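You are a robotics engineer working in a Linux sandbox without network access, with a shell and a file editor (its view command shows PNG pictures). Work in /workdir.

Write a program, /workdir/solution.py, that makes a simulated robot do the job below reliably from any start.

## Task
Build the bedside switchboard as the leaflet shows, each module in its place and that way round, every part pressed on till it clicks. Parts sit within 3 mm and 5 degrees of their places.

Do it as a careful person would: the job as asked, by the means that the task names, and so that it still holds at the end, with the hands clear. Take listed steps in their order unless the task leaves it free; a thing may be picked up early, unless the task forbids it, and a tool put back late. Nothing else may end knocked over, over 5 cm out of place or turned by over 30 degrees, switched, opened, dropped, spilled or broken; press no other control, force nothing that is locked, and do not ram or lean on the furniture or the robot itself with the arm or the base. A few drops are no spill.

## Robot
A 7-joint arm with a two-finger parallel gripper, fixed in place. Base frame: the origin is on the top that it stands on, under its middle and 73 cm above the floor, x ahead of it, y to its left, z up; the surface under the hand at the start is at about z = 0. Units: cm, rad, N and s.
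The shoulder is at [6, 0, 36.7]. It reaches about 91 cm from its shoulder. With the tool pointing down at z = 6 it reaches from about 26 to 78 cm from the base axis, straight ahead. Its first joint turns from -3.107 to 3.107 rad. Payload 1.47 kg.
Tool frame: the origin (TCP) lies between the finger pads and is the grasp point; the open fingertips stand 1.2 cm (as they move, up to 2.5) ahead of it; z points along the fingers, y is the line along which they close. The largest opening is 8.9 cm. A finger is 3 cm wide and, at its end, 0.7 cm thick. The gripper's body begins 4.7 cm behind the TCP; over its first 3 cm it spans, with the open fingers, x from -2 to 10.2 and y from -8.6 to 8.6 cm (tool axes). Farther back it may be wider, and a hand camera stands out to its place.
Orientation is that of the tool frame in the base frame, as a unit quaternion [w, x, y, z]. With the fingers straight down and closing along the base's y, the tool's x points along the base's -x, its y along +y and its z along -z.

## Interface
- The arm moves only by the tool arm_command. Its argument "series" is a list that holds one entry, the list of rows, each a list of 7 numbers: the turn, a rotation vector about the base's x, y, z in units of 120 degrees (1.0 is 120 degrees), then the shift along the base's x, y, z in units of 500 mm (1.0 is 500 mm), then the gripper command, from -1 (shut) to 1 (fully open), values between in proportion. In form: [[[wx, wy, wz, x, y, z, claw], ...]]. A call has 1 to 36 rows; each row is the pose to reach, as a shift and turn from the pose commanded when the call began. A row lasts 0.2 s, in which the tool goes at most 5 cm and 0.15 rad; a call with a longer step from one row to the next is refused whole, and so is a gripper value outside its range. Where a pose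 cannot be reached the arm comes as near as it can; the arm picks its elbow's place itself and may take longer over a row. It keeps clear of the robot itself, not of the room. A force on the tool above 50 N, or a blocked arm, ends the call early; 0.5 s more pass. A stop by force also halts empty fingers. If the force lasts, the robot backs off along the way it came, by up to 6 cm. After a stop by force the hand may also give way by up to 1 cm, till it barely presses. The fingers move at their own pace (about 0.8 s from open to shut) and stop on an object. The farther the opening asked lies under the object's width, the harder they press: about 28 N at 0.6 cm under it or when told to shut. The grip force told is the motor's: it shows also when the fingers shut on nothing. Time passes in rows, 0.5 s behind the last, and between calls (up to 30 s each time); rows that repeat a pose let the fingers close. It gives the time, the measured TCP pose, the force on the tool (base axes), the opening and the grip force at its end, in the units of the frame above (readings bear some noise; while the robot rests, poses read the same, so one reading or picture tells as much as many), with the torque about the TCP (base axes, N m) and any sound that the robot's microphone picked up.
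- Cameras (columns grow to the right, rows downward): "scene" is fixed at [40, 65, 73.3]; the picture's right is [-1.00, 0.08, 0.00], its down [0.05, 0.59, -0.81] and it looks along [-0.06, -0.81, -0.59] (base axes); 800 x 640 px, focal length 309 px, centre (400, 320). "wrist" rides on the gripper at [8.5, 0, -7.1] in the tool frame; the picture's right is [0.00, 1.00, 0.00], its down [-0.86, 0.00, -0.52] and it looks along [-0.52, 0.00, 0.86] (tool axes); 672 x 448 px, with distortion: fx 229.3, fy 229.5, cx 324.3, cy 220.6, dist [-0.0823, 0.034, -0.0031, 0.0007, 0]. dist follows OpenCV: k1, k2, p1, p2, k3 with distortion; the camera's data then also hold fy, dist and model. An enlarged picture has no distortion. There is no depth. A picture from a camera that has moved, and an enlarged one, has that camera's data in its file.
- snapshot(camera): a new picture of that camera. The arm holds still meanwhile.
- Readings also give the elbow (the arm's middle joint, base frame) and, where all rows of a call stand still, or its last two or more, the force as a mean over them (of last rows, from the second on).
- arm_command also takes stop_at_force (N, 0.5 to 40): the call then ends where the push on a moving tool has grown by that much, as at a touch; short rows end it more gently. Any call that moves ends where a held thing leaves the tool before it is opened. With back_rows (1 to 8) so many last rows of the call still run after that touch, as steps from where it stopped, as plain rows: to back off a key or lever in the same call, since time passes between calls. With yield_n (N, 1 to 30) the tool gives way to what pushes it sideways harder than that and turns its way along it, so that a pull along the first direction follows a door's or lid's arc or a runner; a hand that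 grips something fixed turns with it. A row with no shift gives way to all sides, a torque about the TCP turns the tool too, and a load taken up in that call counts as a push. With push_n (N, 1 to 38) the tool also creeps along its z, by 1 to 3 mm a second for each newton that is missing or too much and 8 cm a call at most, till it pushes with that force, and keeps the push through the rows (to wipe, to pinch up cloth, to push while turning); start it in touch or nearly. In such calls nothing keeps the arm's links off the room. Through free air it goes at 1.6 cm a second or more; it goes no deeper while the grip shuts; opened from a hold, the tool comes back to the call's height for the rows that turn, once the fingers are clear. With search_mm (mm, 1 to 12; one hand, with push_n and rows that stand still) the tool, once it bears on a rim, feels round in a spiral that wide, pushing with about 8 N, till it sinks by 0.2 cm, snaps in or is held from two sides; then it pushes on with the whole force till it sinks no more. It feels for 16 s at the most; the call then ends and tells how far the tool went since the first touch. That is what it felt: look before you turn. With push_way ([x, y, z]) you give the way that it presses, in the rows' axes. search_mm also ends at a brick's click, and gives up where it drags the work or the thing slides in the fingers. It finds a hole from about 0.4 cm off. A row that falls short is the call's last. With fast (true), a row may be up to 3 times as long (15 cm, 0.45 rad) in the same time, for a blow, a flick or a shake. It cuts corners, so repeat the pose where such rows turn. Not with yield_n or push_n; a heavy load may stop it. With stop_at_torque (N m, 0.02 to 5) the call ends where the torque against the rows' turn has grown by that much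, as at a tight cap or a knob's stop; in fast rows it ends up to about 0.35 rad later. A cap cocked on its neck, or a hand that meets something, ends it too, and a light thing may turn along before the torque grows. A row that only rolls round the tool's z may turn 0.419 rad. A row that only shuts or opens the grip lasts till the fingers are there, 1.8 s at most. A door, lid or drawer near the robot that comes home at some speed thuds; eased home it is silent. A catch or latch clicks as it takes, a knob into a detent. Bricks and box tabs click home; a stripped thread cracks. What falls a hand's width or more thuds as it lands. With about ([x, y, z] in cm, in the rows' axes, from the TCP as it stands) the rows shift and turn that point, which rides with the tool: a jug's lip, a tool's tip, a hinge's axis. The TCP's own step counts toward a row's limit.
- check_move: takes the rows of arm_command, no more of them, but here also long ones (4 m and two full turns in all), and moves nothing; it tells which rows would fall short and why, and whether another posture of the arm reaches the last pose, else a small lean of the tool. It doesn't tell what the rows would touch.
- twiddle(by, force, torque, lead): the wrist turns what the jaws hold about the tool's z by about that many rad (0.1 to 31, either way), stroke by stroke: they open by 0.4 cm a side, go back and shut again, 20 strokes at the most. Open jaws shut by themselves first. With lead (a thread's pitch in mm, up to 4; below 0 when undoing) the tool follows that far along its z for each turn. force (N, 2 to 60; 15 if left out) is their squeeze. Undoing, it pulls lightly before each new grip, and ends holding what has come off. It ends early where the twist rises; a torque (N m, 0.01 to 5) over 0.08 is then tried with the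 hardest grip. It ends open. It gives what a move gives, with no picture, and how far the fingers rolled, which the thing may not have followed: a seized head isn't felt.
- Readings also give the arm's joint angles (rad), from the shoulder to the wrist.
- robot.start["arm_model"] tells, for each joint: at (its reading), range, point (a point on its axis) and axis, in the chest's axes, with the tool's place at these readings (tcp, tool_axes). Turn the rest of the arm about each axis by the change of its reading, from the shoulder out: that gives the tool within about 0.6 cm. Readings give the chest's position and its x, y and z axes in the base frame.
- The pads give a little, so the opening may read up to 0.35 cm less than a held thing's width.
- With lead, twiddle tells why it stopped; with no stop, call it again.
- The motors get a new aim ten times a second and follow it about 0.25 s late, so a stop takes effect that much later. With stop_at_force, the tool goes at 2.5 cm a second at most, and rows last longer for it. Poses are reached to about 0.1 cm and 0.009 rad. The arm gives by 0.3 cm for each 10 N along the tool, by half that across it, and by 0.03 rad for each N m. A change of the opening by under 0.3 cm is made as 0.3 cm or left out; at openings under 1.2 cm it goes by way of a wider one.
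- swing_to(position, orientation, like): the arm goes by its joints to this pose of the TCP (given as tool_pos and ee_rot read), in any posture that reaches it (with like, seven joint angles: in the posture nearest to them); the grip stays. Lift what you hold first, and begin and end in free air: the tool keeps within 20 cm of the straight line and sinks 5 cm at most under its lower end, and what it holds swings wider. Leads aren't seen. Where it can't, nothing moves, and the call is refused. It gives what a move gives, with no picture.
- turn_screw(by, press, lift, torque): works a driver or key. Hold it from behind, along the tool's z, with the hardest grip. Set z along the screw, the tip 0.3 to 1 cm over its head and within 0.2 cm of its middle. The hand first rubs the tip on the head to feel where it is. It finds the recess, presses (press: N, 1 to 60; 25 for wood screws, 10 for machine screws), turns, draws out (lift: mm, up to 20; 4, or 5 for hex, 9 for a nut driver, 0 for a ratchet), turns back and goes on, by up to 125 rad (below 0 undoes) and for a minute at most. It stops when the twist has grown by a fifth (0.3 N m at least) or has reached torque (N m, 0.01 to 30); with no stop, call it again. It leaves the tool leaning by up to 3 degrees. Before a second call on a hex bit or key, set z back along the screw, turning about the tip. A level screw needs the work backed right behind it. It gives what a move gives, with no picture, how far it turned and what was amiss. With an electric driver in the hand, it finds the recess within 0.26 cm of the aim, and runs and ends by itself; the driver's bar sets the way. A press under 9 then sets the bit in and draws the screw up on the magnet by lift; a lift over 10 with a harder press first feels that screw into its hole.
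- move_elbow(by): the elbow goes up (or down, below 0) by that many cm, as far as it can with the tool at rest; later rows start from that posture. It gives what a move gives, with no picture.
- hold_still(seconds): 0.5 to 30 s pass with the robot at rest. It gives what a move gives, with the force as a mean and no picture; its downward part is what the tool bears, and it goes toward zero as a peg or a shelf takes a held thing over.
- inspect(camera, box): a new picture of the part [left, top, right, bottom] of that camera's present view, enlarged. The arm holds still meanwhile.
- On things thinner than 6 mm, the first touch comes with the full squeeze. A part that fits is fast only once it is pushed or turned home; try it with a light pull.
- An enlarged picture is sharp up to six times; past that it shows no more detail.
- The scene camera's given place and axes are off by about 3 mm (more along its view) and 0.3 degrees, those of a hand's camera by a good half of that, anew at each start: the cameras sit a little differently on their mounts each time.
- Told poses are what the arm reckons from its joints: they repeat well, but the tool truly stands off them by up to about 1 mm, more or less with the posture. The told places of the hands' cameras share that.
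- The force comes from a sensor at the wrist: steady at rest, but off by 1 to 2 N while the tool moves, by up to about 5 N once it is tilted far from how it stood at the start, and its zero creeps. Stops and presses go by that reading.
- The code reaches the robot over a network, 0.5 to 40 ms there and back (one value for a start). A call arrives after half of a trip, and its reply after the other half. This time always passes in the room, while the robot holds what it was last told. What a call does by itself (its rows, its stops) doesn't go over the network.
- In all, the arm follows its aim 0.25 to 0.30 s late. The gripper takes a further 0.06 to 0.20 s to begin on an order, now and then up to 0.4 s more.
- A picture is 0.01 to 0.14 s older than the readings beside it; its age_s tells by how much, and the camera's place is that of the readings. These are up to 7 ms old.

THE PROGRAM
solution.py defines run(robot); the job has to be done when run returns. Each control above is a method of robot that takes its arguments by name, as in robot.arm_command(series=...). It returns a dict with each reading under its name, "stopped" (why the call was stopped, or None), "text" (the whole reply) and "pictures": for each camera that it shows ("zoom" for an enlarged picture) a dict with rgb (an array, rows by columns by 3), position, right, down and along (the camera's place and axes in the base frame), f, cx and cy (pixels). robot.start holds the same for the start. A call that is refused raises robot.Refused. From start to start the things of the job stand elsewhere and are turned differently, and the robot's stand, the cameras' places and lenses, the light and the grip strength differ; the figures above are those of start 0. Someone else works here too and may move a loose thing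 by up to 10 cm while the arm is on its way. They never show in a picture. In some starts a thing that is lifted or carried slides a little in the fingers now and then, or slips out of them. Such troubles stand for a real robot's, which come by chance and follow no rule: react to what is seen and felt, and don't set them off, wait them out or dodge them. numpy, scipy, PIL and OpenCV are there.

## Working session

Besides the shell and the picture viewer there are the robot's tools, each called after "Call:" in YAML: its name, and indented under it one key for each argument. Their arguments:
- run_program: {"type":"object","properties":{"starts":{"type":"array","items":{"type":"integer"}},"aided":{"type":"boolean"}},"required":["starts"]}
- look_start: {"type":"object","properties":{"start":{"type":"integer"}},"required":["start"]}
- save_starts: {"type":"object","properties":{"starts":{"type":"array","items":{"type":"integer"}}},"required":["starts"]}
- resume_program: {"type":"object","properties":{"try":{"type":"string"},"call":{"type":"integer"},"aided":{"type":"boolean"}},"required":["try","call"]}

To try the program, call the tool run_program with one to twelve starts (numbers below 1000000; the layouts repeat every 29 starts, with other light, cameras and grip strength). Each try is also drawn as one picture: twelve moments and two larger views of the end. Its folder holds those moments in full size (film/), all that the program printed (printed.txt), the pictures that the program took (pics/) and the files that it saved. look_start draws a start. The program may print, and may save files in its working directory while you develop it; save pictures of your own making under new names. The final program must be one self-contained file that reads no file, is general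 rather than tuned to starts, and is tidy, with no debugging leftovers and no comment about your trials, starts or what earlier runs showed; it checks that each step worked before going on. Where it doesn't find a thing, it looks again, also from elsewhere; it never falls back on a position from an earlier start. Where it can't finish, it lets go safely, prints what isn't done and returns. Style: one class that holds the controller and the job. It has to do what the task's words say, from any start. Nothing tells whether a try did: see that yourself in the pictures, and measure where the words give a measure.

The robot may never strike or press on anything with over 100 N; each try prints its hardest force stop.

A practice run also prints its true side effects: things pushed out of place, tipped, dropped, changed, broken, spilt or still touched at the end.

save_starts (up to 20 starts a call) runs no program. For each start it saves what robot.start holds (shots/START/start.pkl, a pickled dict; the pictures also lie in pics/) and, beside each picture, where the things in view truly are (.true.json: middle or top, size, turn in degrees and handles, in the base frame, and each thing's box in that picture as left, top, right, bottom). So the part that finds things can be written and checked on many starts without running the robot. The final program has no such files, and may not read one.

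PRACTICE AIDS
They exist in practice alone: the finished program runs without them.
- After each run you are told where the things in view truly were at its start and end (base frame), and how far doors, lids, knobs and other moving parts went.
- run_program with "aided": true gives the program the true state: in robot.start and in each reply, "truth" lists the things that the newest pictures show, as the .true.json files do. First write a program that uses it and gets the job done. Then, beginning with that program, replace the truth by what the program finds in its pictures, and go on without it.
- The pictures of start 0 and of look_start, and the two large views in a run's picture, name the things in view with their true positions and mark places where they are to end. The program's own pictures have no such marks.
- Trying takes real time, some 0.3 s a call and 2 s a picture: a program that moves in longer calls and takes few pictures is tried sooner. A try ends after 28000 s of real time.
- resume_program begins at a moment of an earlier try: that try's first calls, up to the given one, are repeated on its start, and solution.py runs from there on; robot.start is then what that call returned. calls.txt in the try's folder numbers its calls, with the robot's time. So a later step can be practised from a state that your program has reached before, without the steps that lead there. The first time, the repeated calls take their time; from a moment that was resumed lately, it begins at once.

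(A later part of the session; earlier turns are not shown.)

```bash
cd /workdir; sed -n 1,480p src/30_robot.py
```

```text
# ---------------------------------------------------------------------------------- the job

STEPS_OF_LEAFLET = [("grid", (0, 0, 0)), *[(kind, (x, y, -0.8)) for kind, (x, y, _) in zip(ORDER, SLOTS)],
                    ("cover", (0, 0, 0.8)), *[("knob", (x, y, 2.6)) for x, y, _ in SLOTS[4:6]]]
WHOLE = (-54, 54, -28, 27)


def lies_in(part, place):
    """Whether a part lies in this place and only wants pressing."""
    off = inverse(place) @ likenesses(part)
    return part.tries < 2 and ((np.linalg.norm(off[:, :2, 3], axis=1) < 0.25) & (off[:, 2, 3] < 1.0)
                               & (np.linalg.norm(rotation_vector(off), axis=1) < (0.2 if part.kind == "knob" else 0.08))).any()


class Fitter:
    """Drives the arm and builds the switchboard. Whatever fails raises RuntimeError, and is then tried afresh."""

    def __init__(self, robot):
        self.robot = robot
        self.lens = robot.start["pictures"]["wrist"]
        self.mount = np.eye(4)
        self.room, self.leaflet = UNKNOWN_ROOM, UNKNOWN_LEAFLET
        self.shunned = blocks()
        self.site = self.seat = self.white = self.overview = self.lost_at = None
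        self.held = self.hold = self.taken_from = None
        self.loose, self.built, self.steps = [], [], list(STEPS_OF_LEAFLET)
        self.clicks = self.searches = self.surveys = self.checked = 0
        self.opening, self.popped = WIDEST, False
        self.read(robot.start)

    # ---- moving

    def read(self, reply):
        w, x, y, z = reply["ee_rot"]
        self.pose = shift(reply["tool_pos"]) @ turn(Rotation.from_quat([x, y, z, w]).as_rotvec())
        self.joints = np.array(reply["joint angles"])
        self.width = reply["gripper_width"]
        self.reply = reply
        heard = reply.get("text", "").partition("heard:")[2]
        self.clicks += "snap" in heard or "click" in heard
        self.popped |= "pop" in heard
        if self.held and ("left the tool" in (reply["stopped"] or "") or reply["gripper_force"] < 3):
            kind, self.held, self.lost_at = self.held.kind, None, self.pose[:3, 3]
            raise RuntimeError(f"the {kind} slipped out of the fingers")

    def obstacles(self, but=None):
        return np.concatenate([self.room] + [solid_of(part) for part in self.loose + self.built if part is not but])

    def shun(self, T):
        """Keeps the next plans away from a tool pose that has failed."""
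        self.shunned = np.concatenate([self.shunned, placed(T, blocks((-0.5, 0.5, -0.5, 0.5, -16, -15)))])

    def in_the_way(self, but=None):
        return np.concatenate([self.obstacles(but), self.shunned])

    def work_so_far(self):
        return np.concatenate([solid_of(part) for part in self.built])

    def carried(self):
        return np.concatenate([hand(self.width)] + ([placed(self.hold, SHAPES[self.held.kind].blocks)] if self.held else []))

    def glide(self, *goals, opening=None, steps=(3.0, 3.0, 3.0), hold=0, **options):
        """Moves the tool straight through the goals, by such steps a row; tells whether the call was cut short."""
        self.opening = self.opening if opening is None else opening
        path = [self.pose]
        for goal, step in zip(goals, steps):
            start = path[-1]
            way, twist = (goal - start)[:3, 3], rotation_vector(goal @ inverse(start))
            count = int(max(np.linalg.norm(way) / step, np.linalg.norm(twist) / 0.12)) + 1
            for share in np.arange(1, count + 1) / count:
                path.append(turn(share * twist) @ start)
                path[-1][:3, 3] = start[:3, 3] + share * way
        path = np.array(path[1:] + path[-1:] * hold)
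        claw = np.full((len(path), 1), np.clip(2 * self.opening / WIDEST - 1, -1, 1))
        rows = np.hstack([rotation_vector(path @ inverse(self.pose)) / np.radians(120), (path - self.pose)[:, :3, 3] / 50, claw])
        try:
            self.read(self.robot.arm_command(series=[rows.tolist()], **options))
        except self.robot.Refused as refusal:
            raise RuntimeError(f"a move was refused: {refusal}") from refusal
        return self.reply["stopped"]

    def arrived(self, T):
        """Tells whether the tool is at a pose; if not, that pose is shunned."""
        there = np.linalg.norm((self.pose - T)[:3, 3]) < 0.4
        if not there:
            self.shun(T)
        return there

    def grip(self, opening):
        if abs(opening - self.opening) > 0.1 or abs(opening - self.width) > 0.3:
            self.glide(self.pose, opening=opening)

    def push(self, force, rows, **options):
        self.glide(hold=rows, push_n=force, push_way=[0, 0, -1], **options)

    def press(self, force):
        """Presses straight down on the spot and eases off again, giving way to the sides."""
        self.push(force, 7, yield_n=2)
        self.push(2, 4, yield_n=2)

    def swing(self, goal, splits=3):
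        """One swing by the joints, cut up where it is refused or would stray far; tells whether the arm got there.

        A short piece that is still refused is done as a glide.
        """
        T = arm(sweep(self.joints, goal))[0]
        path = T[:, :3, 3]
        strays = np.linalg.norm(path - np.linspace(path[0], path[-1], len(path)), axis=1).max() > 17
        sinks = path[:, 2].min() < path[[0, -1], 2].min() - 4
        if not (splits and (strays or sinks)):
            x, y, z, w = Rotation.from_matrix(T[-1, :3, :3]).as_quat().tolist()
            with suppress(self.robot.Refused):
                self.read(self.robot.swing_to(position=path[-1].tolist(), orientation=[w, x, y, z], like=goal.tolist()))
                if self.reply["stopped"]:
                    self.shun(self.pose)
                    raise RuntimeError(self.reply["stopped"])
                return True
        if not splits:
            self.glide(T[len(T) // 2], T[-1])
            return self.arrived(T[-1]) and np.abs(self.joints - goal).max() < 0.5
        return self.swing((self.joints + goal) / 2, splits - 1) and self.swing(goal, splits - 1)

    def travel(self, goal):
        """Takes the arm to a posture, by another way if one is refused."""
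        known = len(self.shunned)
        for _ in range(3):
            stops = route(self.joints, goal, self.carried(), np.concatenate([self.obstacles(), self.shunned[known:]]))
            if stops is None:
                break
            if all(self.swing(stop) for stop in stops):
                return
        self.shun(arm(goal[None])[0][0])
        raise RuntimeError("the arm finds no way")

    def hover(self, T, near):
        q, reached = settle_joints(T[None], near[None])
        if not reached[0]:
            raise RuntimeError("the work is out of reach")
        self.travel(q[0])

    def approach(self, T):
        """Goes in along the fingers, till they touch something at the latest; tells whether the tool got to the pose."""
        self.glide(T @ shift(-0.75 * BACK * Z), T, stop_at_force=6)
        return self.arrived(T)

    def withdraw(self):
        """Takes the hand out from among the things: up with a load, and out from under the stand, else back along the fingers."""
        up, fixed = shift(np.linspace(1, LIFT, 4)[:, None] * Z) @ self.pose, self.obstacles()
        if self.held and self.held.kind in PLATES and clearance(up, self.carried(), STAND).min() < 0.8:
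            ways = shift(np.concatenate([circle(far, 12) for far in (2, 4, 6)]) @ [X, Y])[:, None] @ up[1:]
            way = ways[hand_clearance(ways, self.carried(), fixed, 1.2).reshape(len(ways), -1).min(1).argmax()]
            self.glide(up[1], way[0], way[-1], steps=[1.2] * 3)
        elif self.held and hand_clearance(up, hand(self.width), fixed).min() > 0.2:
            self.glide(up[-1], steps=[1.2])
        else:
            first = shift((0.8 if self.held else 0.1) * Z) @ self.pose
            self.glide(first, first @ shift(-BACK * Z), steps=[1.2, 1.7])

    # ---- looking

    def look(self, target, side, far):
        """Puts the camera where it sees the target from as near to the given side as it can, if anywhere."""
        ring, about, roll, rise = lattice([0, 0.2, 0.4, 0.7], np.arange(6) * np.pi / 3, np.arange(12) * np.pi / 6, [0.2, 0.4]).T
        keep = (ring > 0) | (about == 0)
        facing = turn(np.arccos(unit(side)[2]) * unit(np.cross(Z, side))) @ spin(Z, about) @ spin(X, ring)
        camera = shift(target) @ facing @ shift(far * Z) @ DOWN @ spin(Z, roll) @ spin(X, -rise)
        T, fixed = camera @ inverse(CAMERA), self.in_the_way()
        keep &= (facing[:, 2, 2] > 0.55) & ~hidden(camera[:, :3, 3], target + Z, STAND)
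        keep[keep] = hand_clearance(T[keep], self.carried(), fixed) > 2.5
        q, cost = postures(T[keep], fixed, self.joints)
        cost += (5 * ring + rise)[keep]
        for best in np.argsort(cost)[:min(6, np.isfinite(cost).sum())]:
            with suppress(RuntimeError):
                self.travel(q[best])
                return True
        return False

    def photo(self, points):
        """An enlarged picture of the hand's camera that takes in the points."""
        lens = self.lens
        rays = carry(inverse(self.pose @ CAMERA), points)
        flat = np.clip(rays[:, :2] / np.maximum(rays[:, 2:], 1), -1.8, 1.8)
        square = np.minimum((flat ** 2).sum(1, keepdims=True), 2)
        pixels = flat * (1 + lens["dist"][0] * square + lens["dist"][1] * square ** 2) * lens["f"] + [lens["cx"], lens["cy"]]
        height, width = lens["rgb"].shape[:2]
        low = np.clip(pixels.min(0), 0, [width - 40, height - 110])
        high = np.clip(pixels.max(0), low + 30, [width, height - 70])
        picture = self.robot.inspect(camera="wrist", box=[int(v) for v in (*low, *high)])["pictures"]["zoom"]
        return view_of(picture, self.mount, placed(self.pose, hand(self.width)[:-2]))

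    def screens(self, but=None):
        return grown(np.concatenate([STAND, self.obstacles(but)]), -0.12)

    def find_site(self):
        """Finds the case; the room and the first survey are laid out from it."""
        outward = self.pose[:3, 3] * [1, 1, 0]
        self.glide(shift(-unit(outward) * max(0, np.linalg.norm(outward) - 36)) @ self.pose)
        views = []
        for x, y in np.roll([(38, -4), (35, -30), (35, 25), (42, -15), (42, 10), (28, -40), (28, 40)], -self.searches, 0):
            if self.look(np.array([x, y, 2]), np.array([-0.1, 0, 1]), 46):
                views.append(self.photo(lattice([x - 23, x + 27], [y - 45, y + 45], [2])))
                pose = find_case(views[-1:] if len(views) < 4 else views, (10, 70, -55, 55), 8)
                if pose is not None:
                    self.built = [new_part("case", pose)]
                    self.lay_out(pose)
                    return
        raise RuntimeError("the case is not to be seen")

    def lay_out(self, case):
        self.site = shift(case[:3, 3] * [1, 1, 0]) @ spin(Z, heading(case))
        self.room = placed(self.site, np.concatenate([ROOM, self.leaflet]))
        self.seat = self.site @ shift((BOARD_TOP + 4.2) * Z)

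    def views_of(self, middle, tiles, far, height=2):
        """Pictures of tiles (x0, x1, y0, y1) of the site from four sides, taken well above whatever lies there."""
        sides = carry(spin(Z, 0.6 * np.sin(2 * self.searches)), [[0, 0.1, 1], [-0.7, 0.35, 1], [0, -0.7, 1], [0.7, 0.35, 1]])
        views, room = [], self.room
        self.room = np.concatenate([room, placed(self.site, blocks((-60, 60, -35, 30, 0, min(9, self.pose[2, 3] - 4))))])
        try:
            for side in sides:
                if self.look(at(self.site, [*middle, height]), self.site[:3, :3] @ side, far):
                    views += [self.photo(carry(self.site, lattice(tile[:2], tile[2:], [height]))) for tile in tiles]
        finally:
            self.room = room
        return views

    def survey(self):
        """Looks the whole table over, and more closely at what it isn't sure of."""
        views = [view for x in (0, -34, 34) for view in self.views_of((x, 2), [(x - 18, x + 18, -25, 2), (x - 18, x + 18, 1, 27)], 37)]
        if self.white is None:
            case, (x, y) = self.built[0], self.site[:2, 3]
            pose = find_case(views, (x - 20, x + 20, y - 20, y + 20), 3)
            if pose is None:
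                self.site, self.room, self.searches = None, UNKNOWN_ROOM, self.searches + 1
                raise RuntimeError("the case is not where it seemed to be")
            case.pose = fit(SHAPES["case"], pose, views, blocks())[0]
            self.lay_out(case.pose)
            plates = [find_plate(kind, views, self.site, WHOLE, solid_of(case)) for kind in PLATES]
            self.loose = [plate for plate in plates if plate]
            self.mount = calibrate([case] + self.loose, views)
            self.lay_out(case.pose)
            self.leaflet = find_leaflet(views, self.site)
            self.lay_out(case.pose)
            self.white = usual(tones_at(carry(self.site, lattice([-6, -3, 0, 3, 6], [-3, 0, 3], [2])), views, blocks()))
        self.take_stock(views, WHOLE, 0.5)
        self.surveys += 1
        for part in self.loose if self.surveys < 4 else []:
            if part.match < 0.6 and part.kind not in PLATES:
                self.forget(part)
                self.search(part.pose[:3, 3], 9, 0.52)

    def search(self, place, reach, least=0.57):
        """Looks over the surroundings of a place."""
        x, y, _ = at(inverse(self.site), place)
        span = (x - reach, x + reach, y - reach, y + reach)
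        self.take_stock(self.views_of((x, y), [span], max(2 * reach, 26)), span, least)

    def search_work(self):
        """Looks whether a small part has fallen onto the work."""
        posture, before = self.overview
        middle = newly_there(before, self.view_from_above(posture), self.site)
        if middle is None or any(self.over_work(part) for part in self.loose):
            return
        x, y, z = at(inverse(self.site), middle)
        self.room, room = np.concatenate([self.room, placed(self.site, blocks((-10, 10, -8, 8, 0, 12)))]), self.room
        try:
            views = self.views_of((x, y), [(x - 6, x + 6, y - 6, y + 6)], 24, z)
        finally:
            self.room = room
        self.searches += 1
        work, best, back = self.work_so_far(), new_part(None, None, 0.5), inverse(self.seat)
        holes = blocks(*[(x - half, x + half, y - 2.05, y + 2.05, 0, 1) for x, y, half in SLOTS[len(self.built) - 2:]])
        for kind in sorted(set(self.missing()) - set(PLATES)):
            poses, scores = guesses_on_work(kind, at(back, middle), placed(back, work), holes)
            T, match = best_fit(kind, self.seat @ poses, scores, views, grown(work, -0.15), 10, self.seat[2, 3] + 1.3)
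            best = new_part(kind, T, match) if match > best.match else best
        if best.kind:
            self.loose.append(best)
            study(best, views, self.screens(best))
            self.name_modules()

    def account_for_parts(self):
        """Looks for a part that has fallen or gone from its place: on the work, nearby, and then everywhere."""
        if self.lost_at is None:
            return
        plate_lost = set(PLATES) & set(self.missing())
        if self.wanted() and len(self.built) > 1:
            self.search_work()
        if self.missing():
            self.search(self.lost_at, 22 if plate_lost else 14)
        self.lost_at = None
        if self.missing():
            self.survey()

    def missing(self):
        kinds = [kind for kind, _ in self.steps]
        for part in self.loose:
            kinds.remove(part.kind)
        return kinds

    def wanted(self):
        return [look_of(kind) for kind in self.missing() if kind not in PLATES]

    def forget(self, part):
        self.loose = [other for other in self.loose if other is not part]

    def lose(self, part):
        self.forget(part)
        self.lost_at = part.pose[:3, 3]

    def over_work(self, part):
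        x, y, z = at(inverse(self.site) @ part.pose, middle_of(part.kind))
        return abs(x) < 11 and abs(y) < 8.5 and z > 5

    def take_stock(self, views, span, least):
        """Brings what is known of the loose parts in a span of the site up to date."""
        def inside(part):
            x, y, _ = at(inverse(self.site), part.pose[:3, 3])
            return span[0] + 1 < x < span[1] - 1 and span[2] + 1 < y < span[3] - 1

        self.searches += 1
        self.loose = [part for part in self.loose if not inside(part) or self.confirm(part, views)]
        for kind in sorted(set(PLATES) & set(self.missing())):
            plate = find_plate(kind, views, self.site, span, self.work_so_far())
            self.loose += [plate] if plate else []
        known = np.concatenate([STAND, placed(self.site, NOT_PARTS), placed(self.site, self.leaflet)]
                               + [solid_of(part) for part in self.loose + self.built])
        found = find_small(views, self.white, self.site, span, known, self.wanted(), least) if self.wanted() else []
        self.loose += found
        seen = [part for part in self.loose if inside(part) or any(part is new for new in found)]
        for part in seen:
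            study(part, views, self.screens(part))
        self.name_modules()
        for part in seen:
            part.pose = rested(part.kind, part.pose, self.site)

    def name_modules(self):
        parts = [part for part in self.loose + [self.held] if part and part.kind in NARROW]
        identify(parts, [kind for kind, _ in self.steps if kind in NARROW], self.white)

    def confirm(self, part, views):
        """Fits a part anew about where it was; tells whether it is there, or at least may be there out of sight."""
        form, others, middle = SHAPES[part.kind], self.screens(part), at(part.pose, middle_of(part.kind))
        if sum(len(edges_in_view(form, part.pose, view, others)[0]) for view in views) < 22:
            return True
        T, match = fit(form, part.pose, views, others, slack=LEVEL)
        if match < SURE and part.kind not in PLATES:
            x, y, yaw = lattice(*[np.arange(-5, 6) * 0.3] * 2, np.arange(-3, 4) * 0.17).T
            poses = shift(middle + np.column_stack([x, y, 0 * x])) @ spin(Z, yaw) @ shift(-middle) @ part.pose
            other = fit(form, poses[rough_match(form, poses, views).argmax()], views, others, slack=LEVEL)
            T, match = other if other[1] > match + 0.05 else (T, match)
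        part.match = match
        if match > 0.45:
            part.pose = T @ spin(Z, -heading(inverse(part.pose) @ T)) if part.kind == "knob" else T
        return match > 0.45

    def view_from_above(self, posture):
        self.grip(WIDEST)
        self.travel(posture)
        return self.photo(carry(self.site, lattice([-11, 11], [-8.5, 8.5], [7.5])))

    def overhead(self):
        """The postures in which the camera looks down on the work from either end, the nearer first."""
        q, cost = postures(self.site @ shift(21 * Z) @ DOWN @ spin(Z, np.array([0, np.pi])), self.obstacles(), self.joints)
        return q[np.argsort(cost)[:np.isfinite(cost).sum()]]

    def check_work(self):
        """Measures where the work stands now: from one side, and from the other too if it has moved or a plate is next."""
        base = [part for part in self.built if part.kind in ("case",) + PLATES][-1]
        form, views, T, match = SHAPES[base.kind], [], None, 0
        others = grown(np.concatenate([blocks()] + [solid_of(part) for part in self.built[2:] if base.kind == "grid"]), 0.15)
        thorough = base is self.built[-1] or self.steps[0][0] in PLATES
        for posture in self.overhead():
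            views.append(self.view_from_above(posture))
            self.overview = posture, views[-1]
            T, match = fit(form, base.pose, views, others, (0.4, 0.3, 0.2, 0.15, 0.1, 0.1), LEVEL)
            if not thorough and match > 0.5 and np.abs(carry(T - base.pose, corners(form.blocks))).max() < 0.17:
                return
        if match < 0.4:
            guess = flat_guesses(form, base.pose[2, 3], views, self.site, (-12, 12, -12, 12), 1)[0][1]
            T, match = fit(form, guess @ spin(Z, np.pi * (guess[:3, 0] @ self.site[:3, 0] < 0)), views, others, slack=LEVEL)
        if match < 0.4:
            raise RuntimeError("the work is not to be made out")
        change = T @ inverse(base.pose)
        self.seat = change @ self.seat
        for part in self.built:
            part.pose = change @ part.pose

    # ---- handling

    def pick(self, part, plan):
        """Takes a part up as planned. Tells False if a last look at it calls for a new plan."""
        self.grip(plan.width + plan.play)
        self.travel(plan.start)
        kind, before = part.kind, part.pose
        views = [self.photo(corners(grown(solid_of(part), 1.8)))]
        if not self.confirm(part, views):
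            self.lose(part)
            raise RuntimeError(f"the {kind} is no longer where it was")
        study(part, views, self.screens(part))
        self.name_modules()
        change = inverse(before) @ part.pose
        if part.kind != kind or np.linalg.norm(change[:3, 3]) > 0.7 or np.linalg.norm(rotation_vector(change)) > 0.15:
            return False
        pose = part.pose @ inverse(before) @ plan.pose
        T = pose @ plan.grip
        arrived = self.approach(T)
        if arrived:
            self.glide(self.pose, opening=plan.width - 0.8)
        if not (arrived and -0.55 < self.width - plan.width < 0.6):
            self.lose(part)
            self.shun(T)
            self.grip(plan.width + plan.play)
            self.withdraw()
            raise RuntimeError(f"the fingers missed the {kind}" if arrived else f"the fingers met something by the {kind}")
        self.forget(part)
        self.held, self.hold, self.taken_from = part, inverse(self.pose) @ pose, (pose, plan.start)
        if kind not in PLATES and self.over_work(part) and self.depth_in_grid() > 0.25:
            self.ease_out()
        self.withdraw()
        return True

    def depth_in_grid(self):
        return 1.4 - corners(placed(inverse(self.seat) @ self.pose @ self.hold, SHAPES[self.held.kind].blocks))[:, 2].min()

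    def ease_out(self):
        """Draws the held part out of a slot, rocking it and pulling no harder than it takes, so that the grid stays on."""
        for force in (5, 5, 8, 12, 18, 25):
            T = self.pose @ self.hold
            across = T[:3, 0] * np.sign(T[:3, 0] @ self.seat[:3, 0])
            squaring = np.cross(across, self.seat[:3, 0]) * (across @ self.seat[:3, 0] > 0.95)
            pivot = np.append(T[:2, 3], self.seat[2, 3] + 1)
            rocked = shift(pivot) @ turn(squaring + np.outer([0.05, -0.05, 0], self.seat[:3, 1])) @ shift(-pivot) @ self.pose
            self.glide(*rocked, steps=[0.15] * 3, push_n=force, push_way=[0, 0, 1], yield_n=2)
            if self.depth_in_grid() < -0.2:
                return
        self.lose(self.let_go(0.8))
        raise RuntimeError("a part is stuck in the grid")

    def let_go(self, play):
        part, self.held = self.held, None
        part.pose = self.pose @ self.hold
        self.loose.append(part)
        self.glide(self.pose, opening=min(self.width + play, WIDEST))
        return part

    def put(self, goal, end):
        """Lowers the held part till it touches the ground in the given pose, and lets it settle there."""
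        self.travel(end)
        T = goal @ inverse(self.hold)
        self.glide(shift(1.5 * Z) @ T, shift(0.5 * Z) @ T, shift(-0.35 * Z) @ T, steps=(1, 1, 0.17), stop_at_force=3)
        part = self.let_go(1.2)
        part.pose = goal if self.over_work(part) else settled(part.kind, part.pose, self.site)
        part.moves += 1
        self.withdraw()

    def rake(self, part, plan):
        """Pushes a part along with the shut fingers. Where it jams they go on rising, so as to roll it."""
        self.grip(0)
        self.travel(plan.start)
        part.pose = shift(0.8 * plan.way) @ part.pose
        self.lose(part)
        end = shift(plan.way) @ plan.begin
        if self.approach(plan.begin) and self.glide(end, steps=[0.35], stop_at_force=8):
            self.shun(plan.begin)
            self.glide(shift(0.6 * unit(plan.way) + 0.6 * Z) @ self.pose, shift(0.8 * Z) @ end, steps=[0.35] * 2, stop_at_force=8)
        self.withdraw()

    def rearrange(self, part):
        """Brings a small part one move nearer to standing upright in the open; tells whether there is such a move."""
        plan = plan_turning(part, self.site, self.in_the_way(part), self.joints)
        if plan:
            if self.pick(part, plan):
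                self.put(plan.goal, plan.end)
            return True
        plan = plan_raking(part, self.site, self.in_the_way(part), self.joints)
        if plan:
            self.rake(part, plan)
```

```bash
cd /workdir; sed -n 480,690p src/30_robot.py
```

```text
            self.rake(part, plan)
        return plan is not None

    def free(self, part):
        """Moves a part, or else one of its neighbours, so that it becomes easier to take."""
        near = [other for other in self.loose if other is not part and distance(other.pose[:3, 3], solid_of(part)).min() < 12]
        near.sort(key=lambda other: np.linalg.norm((other.pose - part.pose)[:3, 3]))
        if not any(self.rearrange(other) for other in [part] + near if other.kind not in PLATES):
            self.shunned = blocks()
            self.lose(part)
            raise RuntimeError(f"the {part.kind} can't be reached")

    def make_room(self):
        """Moves the small parts that the growing switchboard would shut in."""
        later = np.concatenate([self.room, placed(self.site, blocks((-11, 11, -8.5, 8.5, 0, 9.2)))])
        for _ in range(8):
            self.account_for_parts()
            near = [part for part in self.loose if part.kind not in PLATES and distance(part.pose[:3, 3], later[-1:])[0] < 12]
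            if not any(self.rearrange(part) for part in near if not ways_to_take(part, 1.4, 5, later, self.joints)):
                return

    def next_part(self, kind):
        """The loose part to deal with next: one that lies on the work, else the one of the kind that is nearest to ready."""
        self.account_for_parts()
        if all(part.kind != kind for part in self.loose):
            if len(self.built) > 1:
                self.search_work()
            if all(part.kind != kind for part in self.loose):
                self.survey()
        parts = [part for part in self.loose if part.kind == kind or self.over_work(part)]
        if not parts:
            raise RuntimeError(f"the {kind} is not to be found")
        return max(parts, key=lambda part: (self.over_work(part), part.pose[2, 2] > 0.99, part.moves))

    # ---- building

    def check_hold(self):
        """Looks at the held part, in case it has slid in the fingers or is not what it seemed."""
        part, T = self.held, self.pose @ self.hold
        form, give = SHAPES[part.kind], 0.03 if part.kind == "knob" else 0.3
        views = [self.photo(corners(grown(placed(T, form.blocks), 0.8)))]
        skew, doubt = (0.03, 0.02) if part.kind in PLATES else (0.002, 0.22 if part.kind == "knob" else 0.12)
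        slid, turned = [fit(form, T, views, blocks(), (0.6, 0.45, 0.3, 0.2, 0.15, 0.1), slack, self.pose[:3, :3]) for slack in
                        ((give / 3, 0.05, give, 0.002, 0.01, 0.002), (0.4, 0.05, 0.4, skew, 0.2, skew))]
        part.pose = (turned if turned[1] > slid[1] + doubt else slid)[0]
        self.hold = inverse(self.pose) @ part.pose
        if part.kind in NARROW:
            part.step, part.seam = None, seam_of(part, views[0])
            study(part, views, blocks())
            self.name_modules()

    def height_over(self, place):
        return (self.pose @ self.hold - place)[2, 3]

    def set_in(self, place, near):
        """Sets the held part in its place and pushes it home as far as the fingers can; tells whether it clicked."""
        kind, before = self.held.kind, self.clicks
        rise, depth = (5.0, 0.0) if kind in PLATES else (2.8, 0.3) if kind == "knob" else (5.5, 0.9)
        self.hover(shift(rise * Z) @ place @ inverse(self.hold), near)
        for attempt in range(3):
            self.check_hold()
            if self.held.kind != kind:
                raise RuntimeError(f"what seemed the {kind} is the {self.held.kind}")
            T = place @ inverse(self.hold)
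            self.glide(shift((rise - 0.5) * Z) @ T, shift((depth + 1.5) * Z) @ T, shift(depth * Z) @ T, steps=(1, 1, 0.25), stop_at_force=4)
            for _ in range(3):
                if kind != "cover" and self.clicks == before and self.height_over(place) > depth + 0.35:
                    self.push(8, 3, search_mm=4 + attempt)
            height = self.height_over(place)
            entered = height < (1.6 if kind == "cover" else depth + 0.45)
            for force in (25, 34):
                if kind not in PLATES and self.clicks == before and (entered or kind == "knob"):
                    self.press(force)
            misfit = kind in ORDER and height < 0.25
            if self.clicks > before or (entered and not misfit):
                return self.clicks > before
            self.glide(shift(1.6 * Z) @ self.pose, shift(rise * Z) @ T, steps=(0.4, 1))
            if misfit:
                self.held.misfits.append(kind)
                self.name_modules()
                raise RuntimeError(f"what seemed the {kind} goes into its place without a click")
        raise RuntimeError(f"the {kind} won't go into its place")

    def find_cover(self, part, place):
        """Looks how the cover lies on the work."""
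        views = [self.view_from_above(posture) for posture in self.overhead()]
        found = find_plate("cover", views, self.site, (-12, 12, -12, 12), self.work_so_far())
        if found is None or not self.over_work(found):
            self.lose(part)
            raise RuntimeError("the cover is no longer on the work")
        part.pose = max(likenesses(found), key=lambda pose: pose[:3, 0] @ place[:3, 0])

    def press_home(self, part, place):
        """Presses on a part with the shut fingers, in its middle and then round about, till it clicks.

        A cover that doesn't click at once is looked at, and drawn into its place if it lies beside it.
        """
        if part.kind in PLATES:
            spots = [(0, 0), (0, 0), (-8.6, 0), (8.6, 0), (0, -6.8), (0, 6.8), (0, 0)]
        else:
            spots = [(0.5, y) for y in ((0,) if part.kind == "knob" else (0, -1.5, 1.5, 0))]
        top, before = corners(SHAPES[part.kind].blocks)[:, 2].max(), self.clicks
        part.tries += 1
        for count, (x, y) in enumerate(spots):
            astray = np.zeros(3)
            if part.kind == "cover" and (count or part.tries > 1):
                self.find_cover(part, place)
                astray = at(part.pose - place, [x, y, top]) * [1, 1, 0]
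            T = shift(at(place, [x, y, top]) + lead(0) * Z) @ spin(Z, heading(place)) @ DOWN @ spin(Z, np.array([0, np.pi]))
            q, cost = postures(T, self.obstacles(), self.joints)
            T, far = shift(astray) @ T[cost.argmin()], np.linalg.norm(astray)
            self.grip(0)
            self.hover(shift(3 * Z) @ T, q[cost.argmin()])
            self.glide(shift(1.2 * Z) @ T, T, steps=(1, 0.25), stop_at_force=5)
            if far > 0.1:
                self.glide(self.pose, shift(-astray) @ self.pose, steps=[1, max(0.1, far / 25)], hold=2, push_n=5, push_way=[0, 0, -1])
            if self.clicks == before and far < 0.4:
                self.press(36)
            excess = (self.pose - T)[2, 3]
            self.glide(shift(3 * Z) @ self.pose)
            if self.clicks > before:
                return
        if excess > 0.15:
            part.pose = part.pose if part.kind == "cover" else shift(excess * Z) @ place
            raise RuntimeError(f"the {part.kind} won't click home")
        print(f"the {part.kind} is down in its place, but was not heard to click")

    def do_step(self):
        """Does the next step of the leaflet."""
        kind, spot = self.steps[0]
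        if self.checked < len(self.built):
            self.check_work()
            self.checked = len(self.built)
        if kind == "grid":
            self.make_room()
        place = self.seat @ shift(spot)
        for _ in range(9):
            part, clicked = self.next_part(kind), False
            if part.kind == kind and lies_in(part, place):
                break
            plan = plan_setting(part, place, self.in_the_way(part), self.joints) if part.kind == kind else None
            if not plan and part.kind == kind == "cover" and self.over_work(part):
                part.tries = max(part.tries, 1)
                break
            if not plan:
                self.free(part)
            elif self.pick(part, plan):
                clicked = self.set_in(place, plan.end)
                self.let_go(0.8)
                self.glide(shift(3 * Z) @ self.pose)
                break
        else:
            raise RuntimeError(f"the {kind} won't come to hand")
        if self.popped or not clicked:
            self.press_home(part, place)
        self.forget(part)
        self.built.append(new_part(kind, place))
        self.steps.pop(0)
        self.shunned = blocks()
        if self.popped:
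            self.popped = False
            self.press_home(new_part("grid", self.seat), self.seat)

    def recover(self):
        """Puts back what is held, and takes the hand clear."""
        if self.held:
            self.put(*self.taken_from)
        elif hand_clearance(self.pose, hand(self.width), self.obstacles())[0] < 1.2:
            self.withdraw()

    def finish(self):
        """Leaves the hand empty and clear of everything."""
        with suppress(RuntimeError):
            self.recover()
        with suppress(RuntimeError):
            if self.held:
                self.glide(shift(-self.pose[2, 3] * Z) @ self.pose, steps=[1.5], stop_at_force=4)
                self.let_go(1.2)
                self.withdraw()
            self.glide(shift(max(0, 22 - self.pose[2, 3]) * Z) @ self.pose, stop_at_force=8)

    def work(self):
        failures = 0
        for _ in range(100):
            if not self.steps or failures > 9:
                break
            try:
                if failures:
                    self.recover()
                if self.site is None:
                    self.find_site()
                if not self.surveys:
                    self.survey()
                self.do_step()
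                failures = 0
            except (RuntimeError, ValueError, IndexError) as trouble:
                print(trouble)
                failures += 1
        self.finish()
        print("not done: " + ", ".join(kind for kind, _ in self.steps) if self.steps else "the switchboard is built")


def run(robot):
    Fitter(robot).work()
```

```bash
cd /workdir; cat src/25_plan.py; cat src/15_parts.py
```

```text
# ---------------------------------------------------------------------------------- planning

BACK, LIFT, RISE = 5.0, 4.5, 5.5


def closing(axis):
    """The turn of a tool that points down a part's z, or along its x, and closes along the given axis of it."""
    return [DOWN @ spin(Z, np.pi / 2), DOWN, spin(X, np.pi / 2)][axis]


def likenesses(part):
    """The poses that a part can't be told from."""
    count = {"knob": 24, "socket": 1, "grid": 1}.get(part.kind, 2)
    return part.pose @ spin(Z, np.arange(count) * 2 * np.pi / count)


@cache
def loose_grips(kind):
    """Ways to hold a small part from any side: for each pair of faces the width, and tool poses and costs by direction."""
    solid = SHAPES[kind].blocks
    if kind == "knob":
        slabs = [(1, blocks((-0.3, 0.3, -0.94, 0.94, 0, 1.5))[0], 0), (2, blocks((-0.6, 0.6, -0.6, 0.6, 0, 1.5))[0], 0.5)]
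    else:
        top = 3.3 if kind in ("dimmer", "fan") else corners(solid)[:, 2].max()
        slabs = [(1, solid[1], 0), (1, solid[0], 0.6), (0, solid[1], 0.2), (2, blocks((-0.8, 0.8, -1.8, 1.8, 0, top))[0], 0.8)]
    across, depth = lattice(np.arange(-8, 9) * 0.25, np.arange(-5, 12) * 0.2).T
    directions, grips = np.linspace(0, 2 * np.pi, 96 if kind == "knob" else 48, endpoint=False), []
    for axis, slab, price in slabs:
        width = 2 * slab[4, axis]
        G = shift(slab[0]) @ closing(axis) @ spin(Y, directions)[:, None] \
            @ shift(np.column_stack([across, 0 * depth, depth - lead(width)]))

        def covered(block, margin):
            spots = np.insert(lattice(*[np.linspace(-0.92, 0.92, 11)] * 2), axis, 0, 1) * block[4] + block[0]
            spots = carry(inverse(G).astype(np.float32), spots)
            return ((np.abs(spots[..., 0]) < 1.5 + margin) & (spots[..., 2] < lead(width) + margin)).mean(2)

        firm = covered(slab, -0.1) / min(0.85, 0.5 / np.delete(slab[4], axis).prod())
        cost = np.where(firm > 0.35, 3 * np.maximum(1 - firm, 0) ** 2 + 0.1 * np.abs(across) + 0.03 * depth + price, np.inf)
        for block in solid[solid[:, 0, axis] + solid[:, 4, axis] > slab[0, axis] + slab[4, axis] + 0.05]:
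            cost[covered(block, 0.25) > 0] = np.inf
        grips.append((width, np.concatenate([G, G @ spin(Z, np.pi)]), np.concatenate([cost, cost])))
    return grips


def setting_grips(kind):
    """The width held and the tool poses, in a part's frame, with which it is set in its place, and their costs."""
    if kind == "grid":
        width, tips = 4.84, [shift([0, y, 0.5]) @ closing(0) for y in (-3.2, 3.2)]
    elif kind == "cover":
        width, tips = 2.3, [shift([0, 0, 0.9]) @ closing(1)]
    elif kind == "knob":
        width, tips = 1.88, [shift([0, 0, 0.45]) @ closing(1)]
    else:
        width, tips = 4.5, [shift([0 if kind == "socket" else 0.55, 0, 2.5]) @ closing(1)]
    leans = np.array([0, -0.15, 0.15, -0.3, 0.3] if kind in PLATES else [0])
    G = (np.array(tips)[:, None] @ spin(Y, leans)).reshape(-1, 4, 4) @ shift(-lead(width) * Z)
    return width, np.concatenate([G, G @ spin(Z, np.pi)]), np.tile(8 * np.abs(leans), 2 * len(tips))


def access(T, width, play, fixed, near):
    """For tool poses at a part of this width: the postures a little way back along the fingers, and the costs.

    The cost is infinite where the hand can't get there, or can't lift the part.
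    """
    q, cost = np.zeros((len(T), 7)), np.where(T[:, 2, 2] < -0.3, 4 * np.maximum(T[:, 2, 2] + 0.6, 0), np.inf)
    for back, shut in ((0, width), (2, None), (BACK, None)):
        some = np.flatnonzero(np.isfinite(cost))
        moving = np.concatenate([fingers(width + play, shut), grown(HAND, 0.3 * (play > 1))])
        for batch in np.array_split(some, len(some) // 1000 + 1):
            gap = hand_clearance(T[batch] @ shift(-back * Z), moving, fixed, 1.2)
            cost[batch] += np.where(gap > 0.1, 0.4 * (1.2 - gap) ** 2, np.inf)
    some = np.flatnonzero(np.isfinite(cost))
    there, price = postures(T[some], fixed, near)
    cost[some] += price
    some, there = some[np.isfinite(price)], there[np.isfinite(price)]
    if len(some):
        for away in (shift(0.5 * LIFT * Z) @ T[some], T[some] @ shift(-BACK * Z)):
            q[some], reached = settle_joints(away, there, 8)
            smooth = reached & (np.abs(q[some] - there).max(1) < 0.7) & (awkwardness(q[some]) < CRAMPED)
            cost[some[~smooth | (arm_clearance(q[some], fixed) < 1.0)]] = np.inf
    return q, cost


def plan_setting(part, place, fixed, near):
    """How to take a part as it stands and set it in its place, or None."""
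    if part.pose[2, 2] < (0.7 if part.kind in PLATES else 0.99):
        return None
    width, G, price = setting_grips(part.kind)
    there, far_cost = postures(shift(RISE * Z) @ place @ G, fixed, near)
    far_cost[~settle_joints(place @ G, there)[1]] = np.inf
    poses = likenesses(part)
    for play in (1.4, 0.8):
        q, cost = access((poses[:, None] @ G).reshape(-1, 4, 4), width, play, fixed, near)
        cost += np.tile(price + far_cost, len(poses)) + 0.2 * np.abs(q - np.tile(there, (len(poses), 1))).max(1)
        if np.isfinite(cost.min()):
            i, j = divmod(cost.argmin(), len(G))
            return SimpleNamespace(pose=poses[i], grip=G[j], width=width, play=play, start=q[cost.argmin()], end=there[j])
    return None


def free_spots(site, fixed, origin, count=7):
    """Places with room round them and in easy reach, at which to put a part down, and their costs."""
    cells = lattice(np.arange(-50, 51, 2), np.arange(-30, 15, 2), [0])
    around = ground(cells[:, None] + lattice([-4, 4], [-4, 4], [0]))
    cells[:, 2] = around.max(1)
    points = carry(site, cells)
    things = np.concatenate([STAND, fixed[fixed[:, 4, 0] < 40], placed(site, ROOM[2:])])
    room = distance(points + 1.5 * Z, things).min(1)
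    cost = 0.25 * np.maximum(11 - room, 0) + 0.08 * np.maximum(np.abs(np.linalg.norm(points, axis=1) - 47) - 6, 0) \
        + 0.006 * np.linalg.norm(points - origin, axis=1) + 0.3 * (cells[:, 2] == 0) + 0.06 * np.maximum(cells[:, 0] - 33, 0)
    cost[(around.min(1) < around.max(1)) | (room < 4.5)] = np.inf
    spots, costs = [], []
    for _ in range(count):
        best = cost.argmin()
        spots.append(points[best])
        costs.append(cost[best])
        cost[np.linalg.norm(points - points[best], axis=1) < 5] = np.inf
    return np.array(spots), np.array(costs)


def rests(kind):
    """The turns about its y in which a small part may be let go, with their costs: upright is best, upside down worst."""
    turns = [(0, 0), (np.pi / 2, 4), (-np.pi / 2, 4), (np.pi, 8)]
    if kind == "knob":
        turns += [(s * lean, 3 * lean) for s in (-1, 1) for lean in (0.2, 0.4, 0.6)]
        turns += [(s * (np.pi / 2 + lean), 4 + 3 * lean) for s in (-1, 1) for lean in (0.2, 0.4)]
    return [(shift(-corners(placed(spin(Y, angle), SHAPES[kind].blocks))[:, 2].min() * Z) @ spin(Y, angle), cost)
            for angle, cost in turns]


def headroom(T, width):
    """The height of the hand's lowest corner at the poses T."""
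    points = corners(np.concatenate([fingers(width + 1.4, width), grown(HAND, 0.3)])).astype(np.float32)
    return (T[..., 2, :3].astype(np.float32) @ points.T).min(-1) + T[..., 2, 3]


def ways_to_take(part, play, tries, fixed, near):
    """Grips in which the hand can take a small part, each with a turn in which it can put it down, the best first."""
    poses, ways = likenesses(part)[:12 if part.kind == "knob" else 1], []
    floor = corners(solid_of(part))[:, 2].min()
    for width, G, price in loose_grips(part.kind):
        high = np.array([headroom(pose @ G, width) - floor for pose in poses])
        costs, chosen = [], np.zeros(high.shape, bool)
        for rest, rest_price in rests(part.kind):
            low = np.minimum(high, headroom(rest @ G, width))
            costs.append(np.where(low > 0.16, rest_price * (1 + part.moves) + price + 2 * np.maximum(0.35 - low, 0), np.inf))
            np.put_along_axis(chosen, np.argsort(costs[-1], 2)[..., :4 * tries:4], True, 2)
        i, j, k = np.nonzero(chosen & np.isfinite(costs).any(0))
        q, effort = access(poses[i] @ G[j, k], width, play, fixed, near)
        for (rest, _), cost in zip(rests(part.kind), costs):
            cost = cost[i, j, k] + effort + 1.4 - play
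            order = np.argsort(cost)
            for n in order[np.sort(np.unique(j[order], return_index=True)[1])[:4]]:
                if np.isfinite(cost[n]):
                    ways.append(SimpleNamespace(cost=cost[n], pose=poses[i[n]], grip=G[j[n], k[n]], width=width, play=play,
                                                start=q[n], rest=rest))
    return sorted(ways, key=lambda way: way.cost)


def plan_putting(ways, site, fixed, origin, near):
    """The best of the ways, with a place to put the part from which it can be taken again, or None."""
    points, prices = free_spots(site, fixed, origin)
    stands = (shift(points)[:, None] @ spin(Z, np.arange(12) * np.pi / 6)).reshape(-1, 4, 4)
    again = {lean: np.min([access(stands @ shift(3.2 * Z) @ spin(Y, 0.7 * lean) @ DOWN @ spin(Z, flip), 4.5, 1.4, fixed, near)[1]
                           for flip in (0, np.pi)], 0) for lean in (-1, 0, 1)}
    best = np.inf, None
    for way in ways[:40]:
        if way.cost + prices.min() + 1.5 < best[0]:
            q, cost = access(stands @ way.rest @ way.grip, way.width, 1.4, fixed, way.start)
            lean = 0 if way.rest[2, 2] > 0.7 else np.sign(way.rest[0, 2])
            cost += way.cost + np.repeat(prices, 12) + 0.6 * again[lean]
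            if cost.min() < best[0]:
                best, way.goal, way.end = (cost.min(), way), stands[cost.argmin()] @ way.rest, q[cost.argmin()]
    return best[1]


def plan_turning(part, site, fixed, near):
    """How to take a small part and put it down upright, or else nearer to that, or None."""
    for play, tries in ((1.4, 2), (0.8, 5), (0.8, 30)):
        plan = plan_putting(ways_to_take(part, play, tries, fixed, near), site, fixed, part.pose[:3, 3], near)
        if plan:
            return plan
    return None


def ways_to_rake(part, site, fixed, near):
    """Strokes with which the shut fingers can push a part along, each with how much more open the place is that it gets to."""
    solid, middle = solid_of(part), at(part.pose, middle_of(part.kind))
    tall = np.concatenate([STAND, fixed[fixed[:, 0, 2] + fixed[:, 4, 2] > 2]])
    about, lean, roll, height, aside = lattice(np.arange(16) * np.pi / 8, [0, 0.25, 0.45, 0.65, 0.85, 1.05], np.arange(12) * np.pi / 6,
                                               [0.3, 0.7, 1.1], [-0.9, 0, 0.9]).T
    facing, tips = spin(Z, about) @ spin(Y, lean) @ DOWN @ spin(Z, roll - about), fingers(0)[[0, 1, 5, 6]]
    rise = corners(solid)[:, 2].min() + height - carry(facing, corners(tips))[..., 2].min(1)
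    over = shift((middle - lead(0) * facing[:, :3, 2]) * [1, 1, 0] + rise[:, None] * Z) @ facing
    lengths, strokes = np.array([0, 1.3, 2.5, 3.5, 5, 7, 9]), []
    for way in spin(Z, heading(site) + np.arange(16) * np.pi / 8)[:, :3, 0]:
        path = lengths[:, None] * way
        worth = np.minimum(distance(middle + path, tall).min(1), 12) + 0.15 * lengths - 0.3 * np.abs(np.linalg.norm(middle + path, axis=1) - 47)
        count = np.cumprod(hand_clearance(shift(path[1:] + 0.4 * Z), solid, fixed) > 0).sum()
        if count < 2:
            continue
        T, behind = shift(aside[:, None] * np.cross(Z, way)) @ over, np.arange(6, -0.1, -0.3)[:, None] * way
        gaps = np.array([clearance(shift(-step) @ T, tips, solid, 0.5) for step in behind])
        T, meets = shift(-behind[np.argmax(gaps[1:] < 0.3, 0)]) @ T, gaps.min(0) < -0.5
        T, price = T[meets], (np.abs(aside) + height + 2 * gaps.min(0) + 3 * np.maximum(-facing[:, :3, 2] @ way, 0))[meets]
        q, cost = access(T, 0, 0, np.concatenate([fixed, solid]), near)
        for k in range(1, count + 1):
            some = np.isfinite(cost)
            cost[some] += access(shift(path[k]) @ T[some], 0, 0, fixed, near)[1] / 5
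            if k > 1 and np.isfinite(cost).any():
                i = (cost + price).argmin()
                strokes.append(SimpleNamespace(gain=worth[k] - worth[0], begin=T[i], start=q[i], way=path[k]))
    return sorted(strokes, key=lambda stroke: -stroke.gain)


def plan_raking(part, site, fixed, near):
    """How to push a part that can't be gripped to where it can, or else toward the open, or None."""
    strokes = ways_to_rake(part, site, fixed, near)
    for stroke in strokes[:25]:
        if ways_to_take(new_part(part.kind, shift(0.8 * stroke.way) @ part.pose), 1.4, 2, fixed, near):
            return stroke
    return strokes[0] if strokes and strokes[0].gain > 0 else None


# ---------------------------------------------------------------------------------- the things

BOARD_TOP = 1.7
ROOM = blocks((-200, 200, -200, 200, -20, 0), (-41, 41, -14, 18, 0, BOARD_TOP), (-200, 200, 42, 70, 0, 200),
              (61, 90, -200, 200, 0, 200), (-200, 200, 22.5, 45, 53, 200), (-200, 200, 31, 45, 45, 53), (-52, -34, 22.5, 36, 0, 5.5))
NOT_PARTS = blocks((-10, 10, -7.5, 7.5, 1.7, 6.5), (-53, -33, 21, 36, 0, 3))
LEANING = spin(X, 1.103)
UNKNOWN_LEAFLET = placed(shift(18.3 * Y) @ LEANING, blocks((-30, 30, 0, 30, -12, 0)))
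UNKNOWN_ROOM = np.concatenate([
    blocks((-200, 200, -200, 200, -20, 12)),
    placed(spin(Z, np.linspace(-1.6, 1.6, 9)), blocks((50, 90, -90, 90, 45, 200), (52, 90, -90, 90, 0, 22))).reshape(-1, 5, 3)])


def outline(ring, z, up, bevel=0.0, step=0.4, bright=0):
    """Marks along a level edge, whose ring runs anticlockwise round the solid.

    A mark is its place, the two faces' normals, and three numbers: its bevel, whether it also shows
    where both faces are in view, and whether the level face is the brighter side.
    """
    marks = []
    for a, b in zip(ring, np.roll(ring, -1, 0)):
        count = max(1, round(np.linalg.norm(b - a) / step))
        outward = unit(np.array([b[1] - a[1], a[0] - b[0], 0]))
        marks += [[[*(a + s * (b - a)), z], outward, up * Z, [bevel, 1, bright]] for s in np.linspace(0, 1, count + 2)[1:-1]]
    return np.array(marks)


def uprights(ring, heights, bevel=0.0, crease=1):
    """Marks along the upright edges of a prism."""
    sides = np.roll(ring, -1, 0) - ring
    outward = unit(np.column_stack([sides[:, 1], -sides[:, 0], np.zeros(len(ring))]))
    return np.array([[[*ring[i], z], outward[i - 1], outward[i], [bevel, crease, 0]] for i in range(len(ring)) for z in heights])


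def oblong(x, y, middle=(0, 0)):
    return np.array([[-x, -y], [x, -y], [x, y], [-x, y]]) + middle


def circle(radius, count):
    angle = np.arange(count) * 2 * np.pi / count
    return radius * np.column_stack([np.cos(angle), np.sin(angle)])


def shape(solid, *marks):
    return SimpleNamespace(blocks=solid, marks=np.concatenate(marks))


def module(half, *tops):
    """A module, with its origin under the middle of its body."""
    body, cap = oblong(half - 0.1, 2.0), oblong(half, 2.25)
    solid = blocks((0.1 - half, half - 0.1, -2, 2, 0, 2.2), (-half, half, -2.25, 2.25, 2.2, 3.3), *tops)
    return shape(solid, outline(body, 0, -1, 0.2), uprights(body, np.linspace(0.45, 1.9, 5)),
                 outline(cap, 2.2, -1), outline(cap, 3.3, 1, 0.1), uprights(cap, [2.45, 2.7, 2.95]))


PITCH, ROW = 2.3, 3.5
SLOTS = [(x * PITCH, ROW, 1.04) for x in np.arange(6) - 2.5] + [(-2 * PITCH, -ROW, 2.19)] + \
        [(x * PITCH, -ROW, 1.04) for x in np.arange(4) - 0.5]
ORDER = ["indicator", "switch", "switch", "switch", "dimmer", "fan", "socket", "red", "switch", "charger", "blank"]
NARROW, PLATES = set(ORDER) - {"socket"}, ("grid", "cover")
ROCKER, SHAFT = (-0.87, 0.87, -1.9, 1.9, 3.3, 3.6), (-0.3, 0.3, -0.3, 0.3, 3.3, 4.3)
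GRID_RIM = np.array([[-10, -7.5], [10, -7.5], [10, 7.5], [-8.25, 7.5], [-8.25, 5.75], [-10, 5.75]])
SHAPES = {
    "case": shape(blocks((-10, 10, -7.5, -7.2, 0, 4.8), (-10, 10, 7.2, 7.5, 0, 4.8), (-10, -9.7, -7.5, 7.5, 0, 4.8),
                         (9.7, 10, -7.5, 7.5, 0, 4.8), (-10, -8.45, 5.95, 7.5, 0, 5.6), (-8, 8, 0, 8.9, 0, 1.3),
                         (-11.4, 11.4, -6, 6, 0, 1.3)),
                  outline(oblong(10, 7.5), 4.8, 1, step=0.6, bright=1), uprights(oblong(10, 7.5), np.linspace(1, 4.2, 6)),
                  outline(oblong(0.775, 0.775, (-9.225, 6.725)), 5.6, 1)),
    "grid": shape(blocks((-10, 10, -7.5, 7.5, 0, 1.4)), outline(GRID_RIM, 1.4, 1, step=0.6),
                  *[outline(oblong(half, 2.05, (x, y))[::-1], 1.4, 1, step=0.7) for x, y, half in SLOTS]),
    "cover": shape(blocks((-10.45, 10.45, -7.95, 7.95, 0, 1.6)), outline(oblong(10.45, 7.95), 1.6, 1, step=0.6),
                   *[outline(oblong(7, 2.35, (0, y))[::-1], 1.6, 1, step=0.6) for y in (-ROW, ROW)]),
    "knob": shape(blocks((-0.9, 0.9, -0.9, 0.9, 0, 1.5)), outline(circle(0.93, 20), 0, -1),
                  outline(circle(0.93, 20), 1.5, 1, 0.15), uprights(circle(0.93, 20), np.linspace(0.2, 1.2, 5), crease=0)),
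    "leaflet": shape(blocks((-21.4, 21.4, 0, 30.2, -12, 0.5)), outline(oblong(21, 14.85, (0, 14.85)), 0, 1, step=0.5, bright=1)),
    "socket": module(2.25), "charger": module(1.1), "blank": module(1.1), "switch": module(1.1, ROCKER),
    "red": module(1.1, ROCKER), "dimmer": module(1.1, SHAFT), "fan": module(1.1, SHAFT),
    "indicator": module(1.1, (-0.7, 0.7, -1.6, 1.6, 3.3, 3.5))}


def new_part(kind, pose, match=1.0):
    """A thing of the job, with how well it matched the pictures, and how often it has been put down and pressed.

    Its step is its cap's tones less its body's, top the tones of its face, and seam how dark a line runs round that.
    Its misfits are the kinds in whose place it would not click.
    """
    return SimpleNamespace(kind=kind, pose=pose, match=match, moves=0, tries=0, step=None, top=None, seam=None, misfits=[])


def look_of(kind):
    """The kind whose outline a part is sought by."""
    return "blank" if kind in NARROW else kind


def middle_of(kind):
    solid = corners(SHAPES[kind].blocks[:2])
    return (solid.min(0) + solid.max(0)) / 2


def solid_of(part):
    return placed(part.pose, SHAPES[part.kind].blocks)
```

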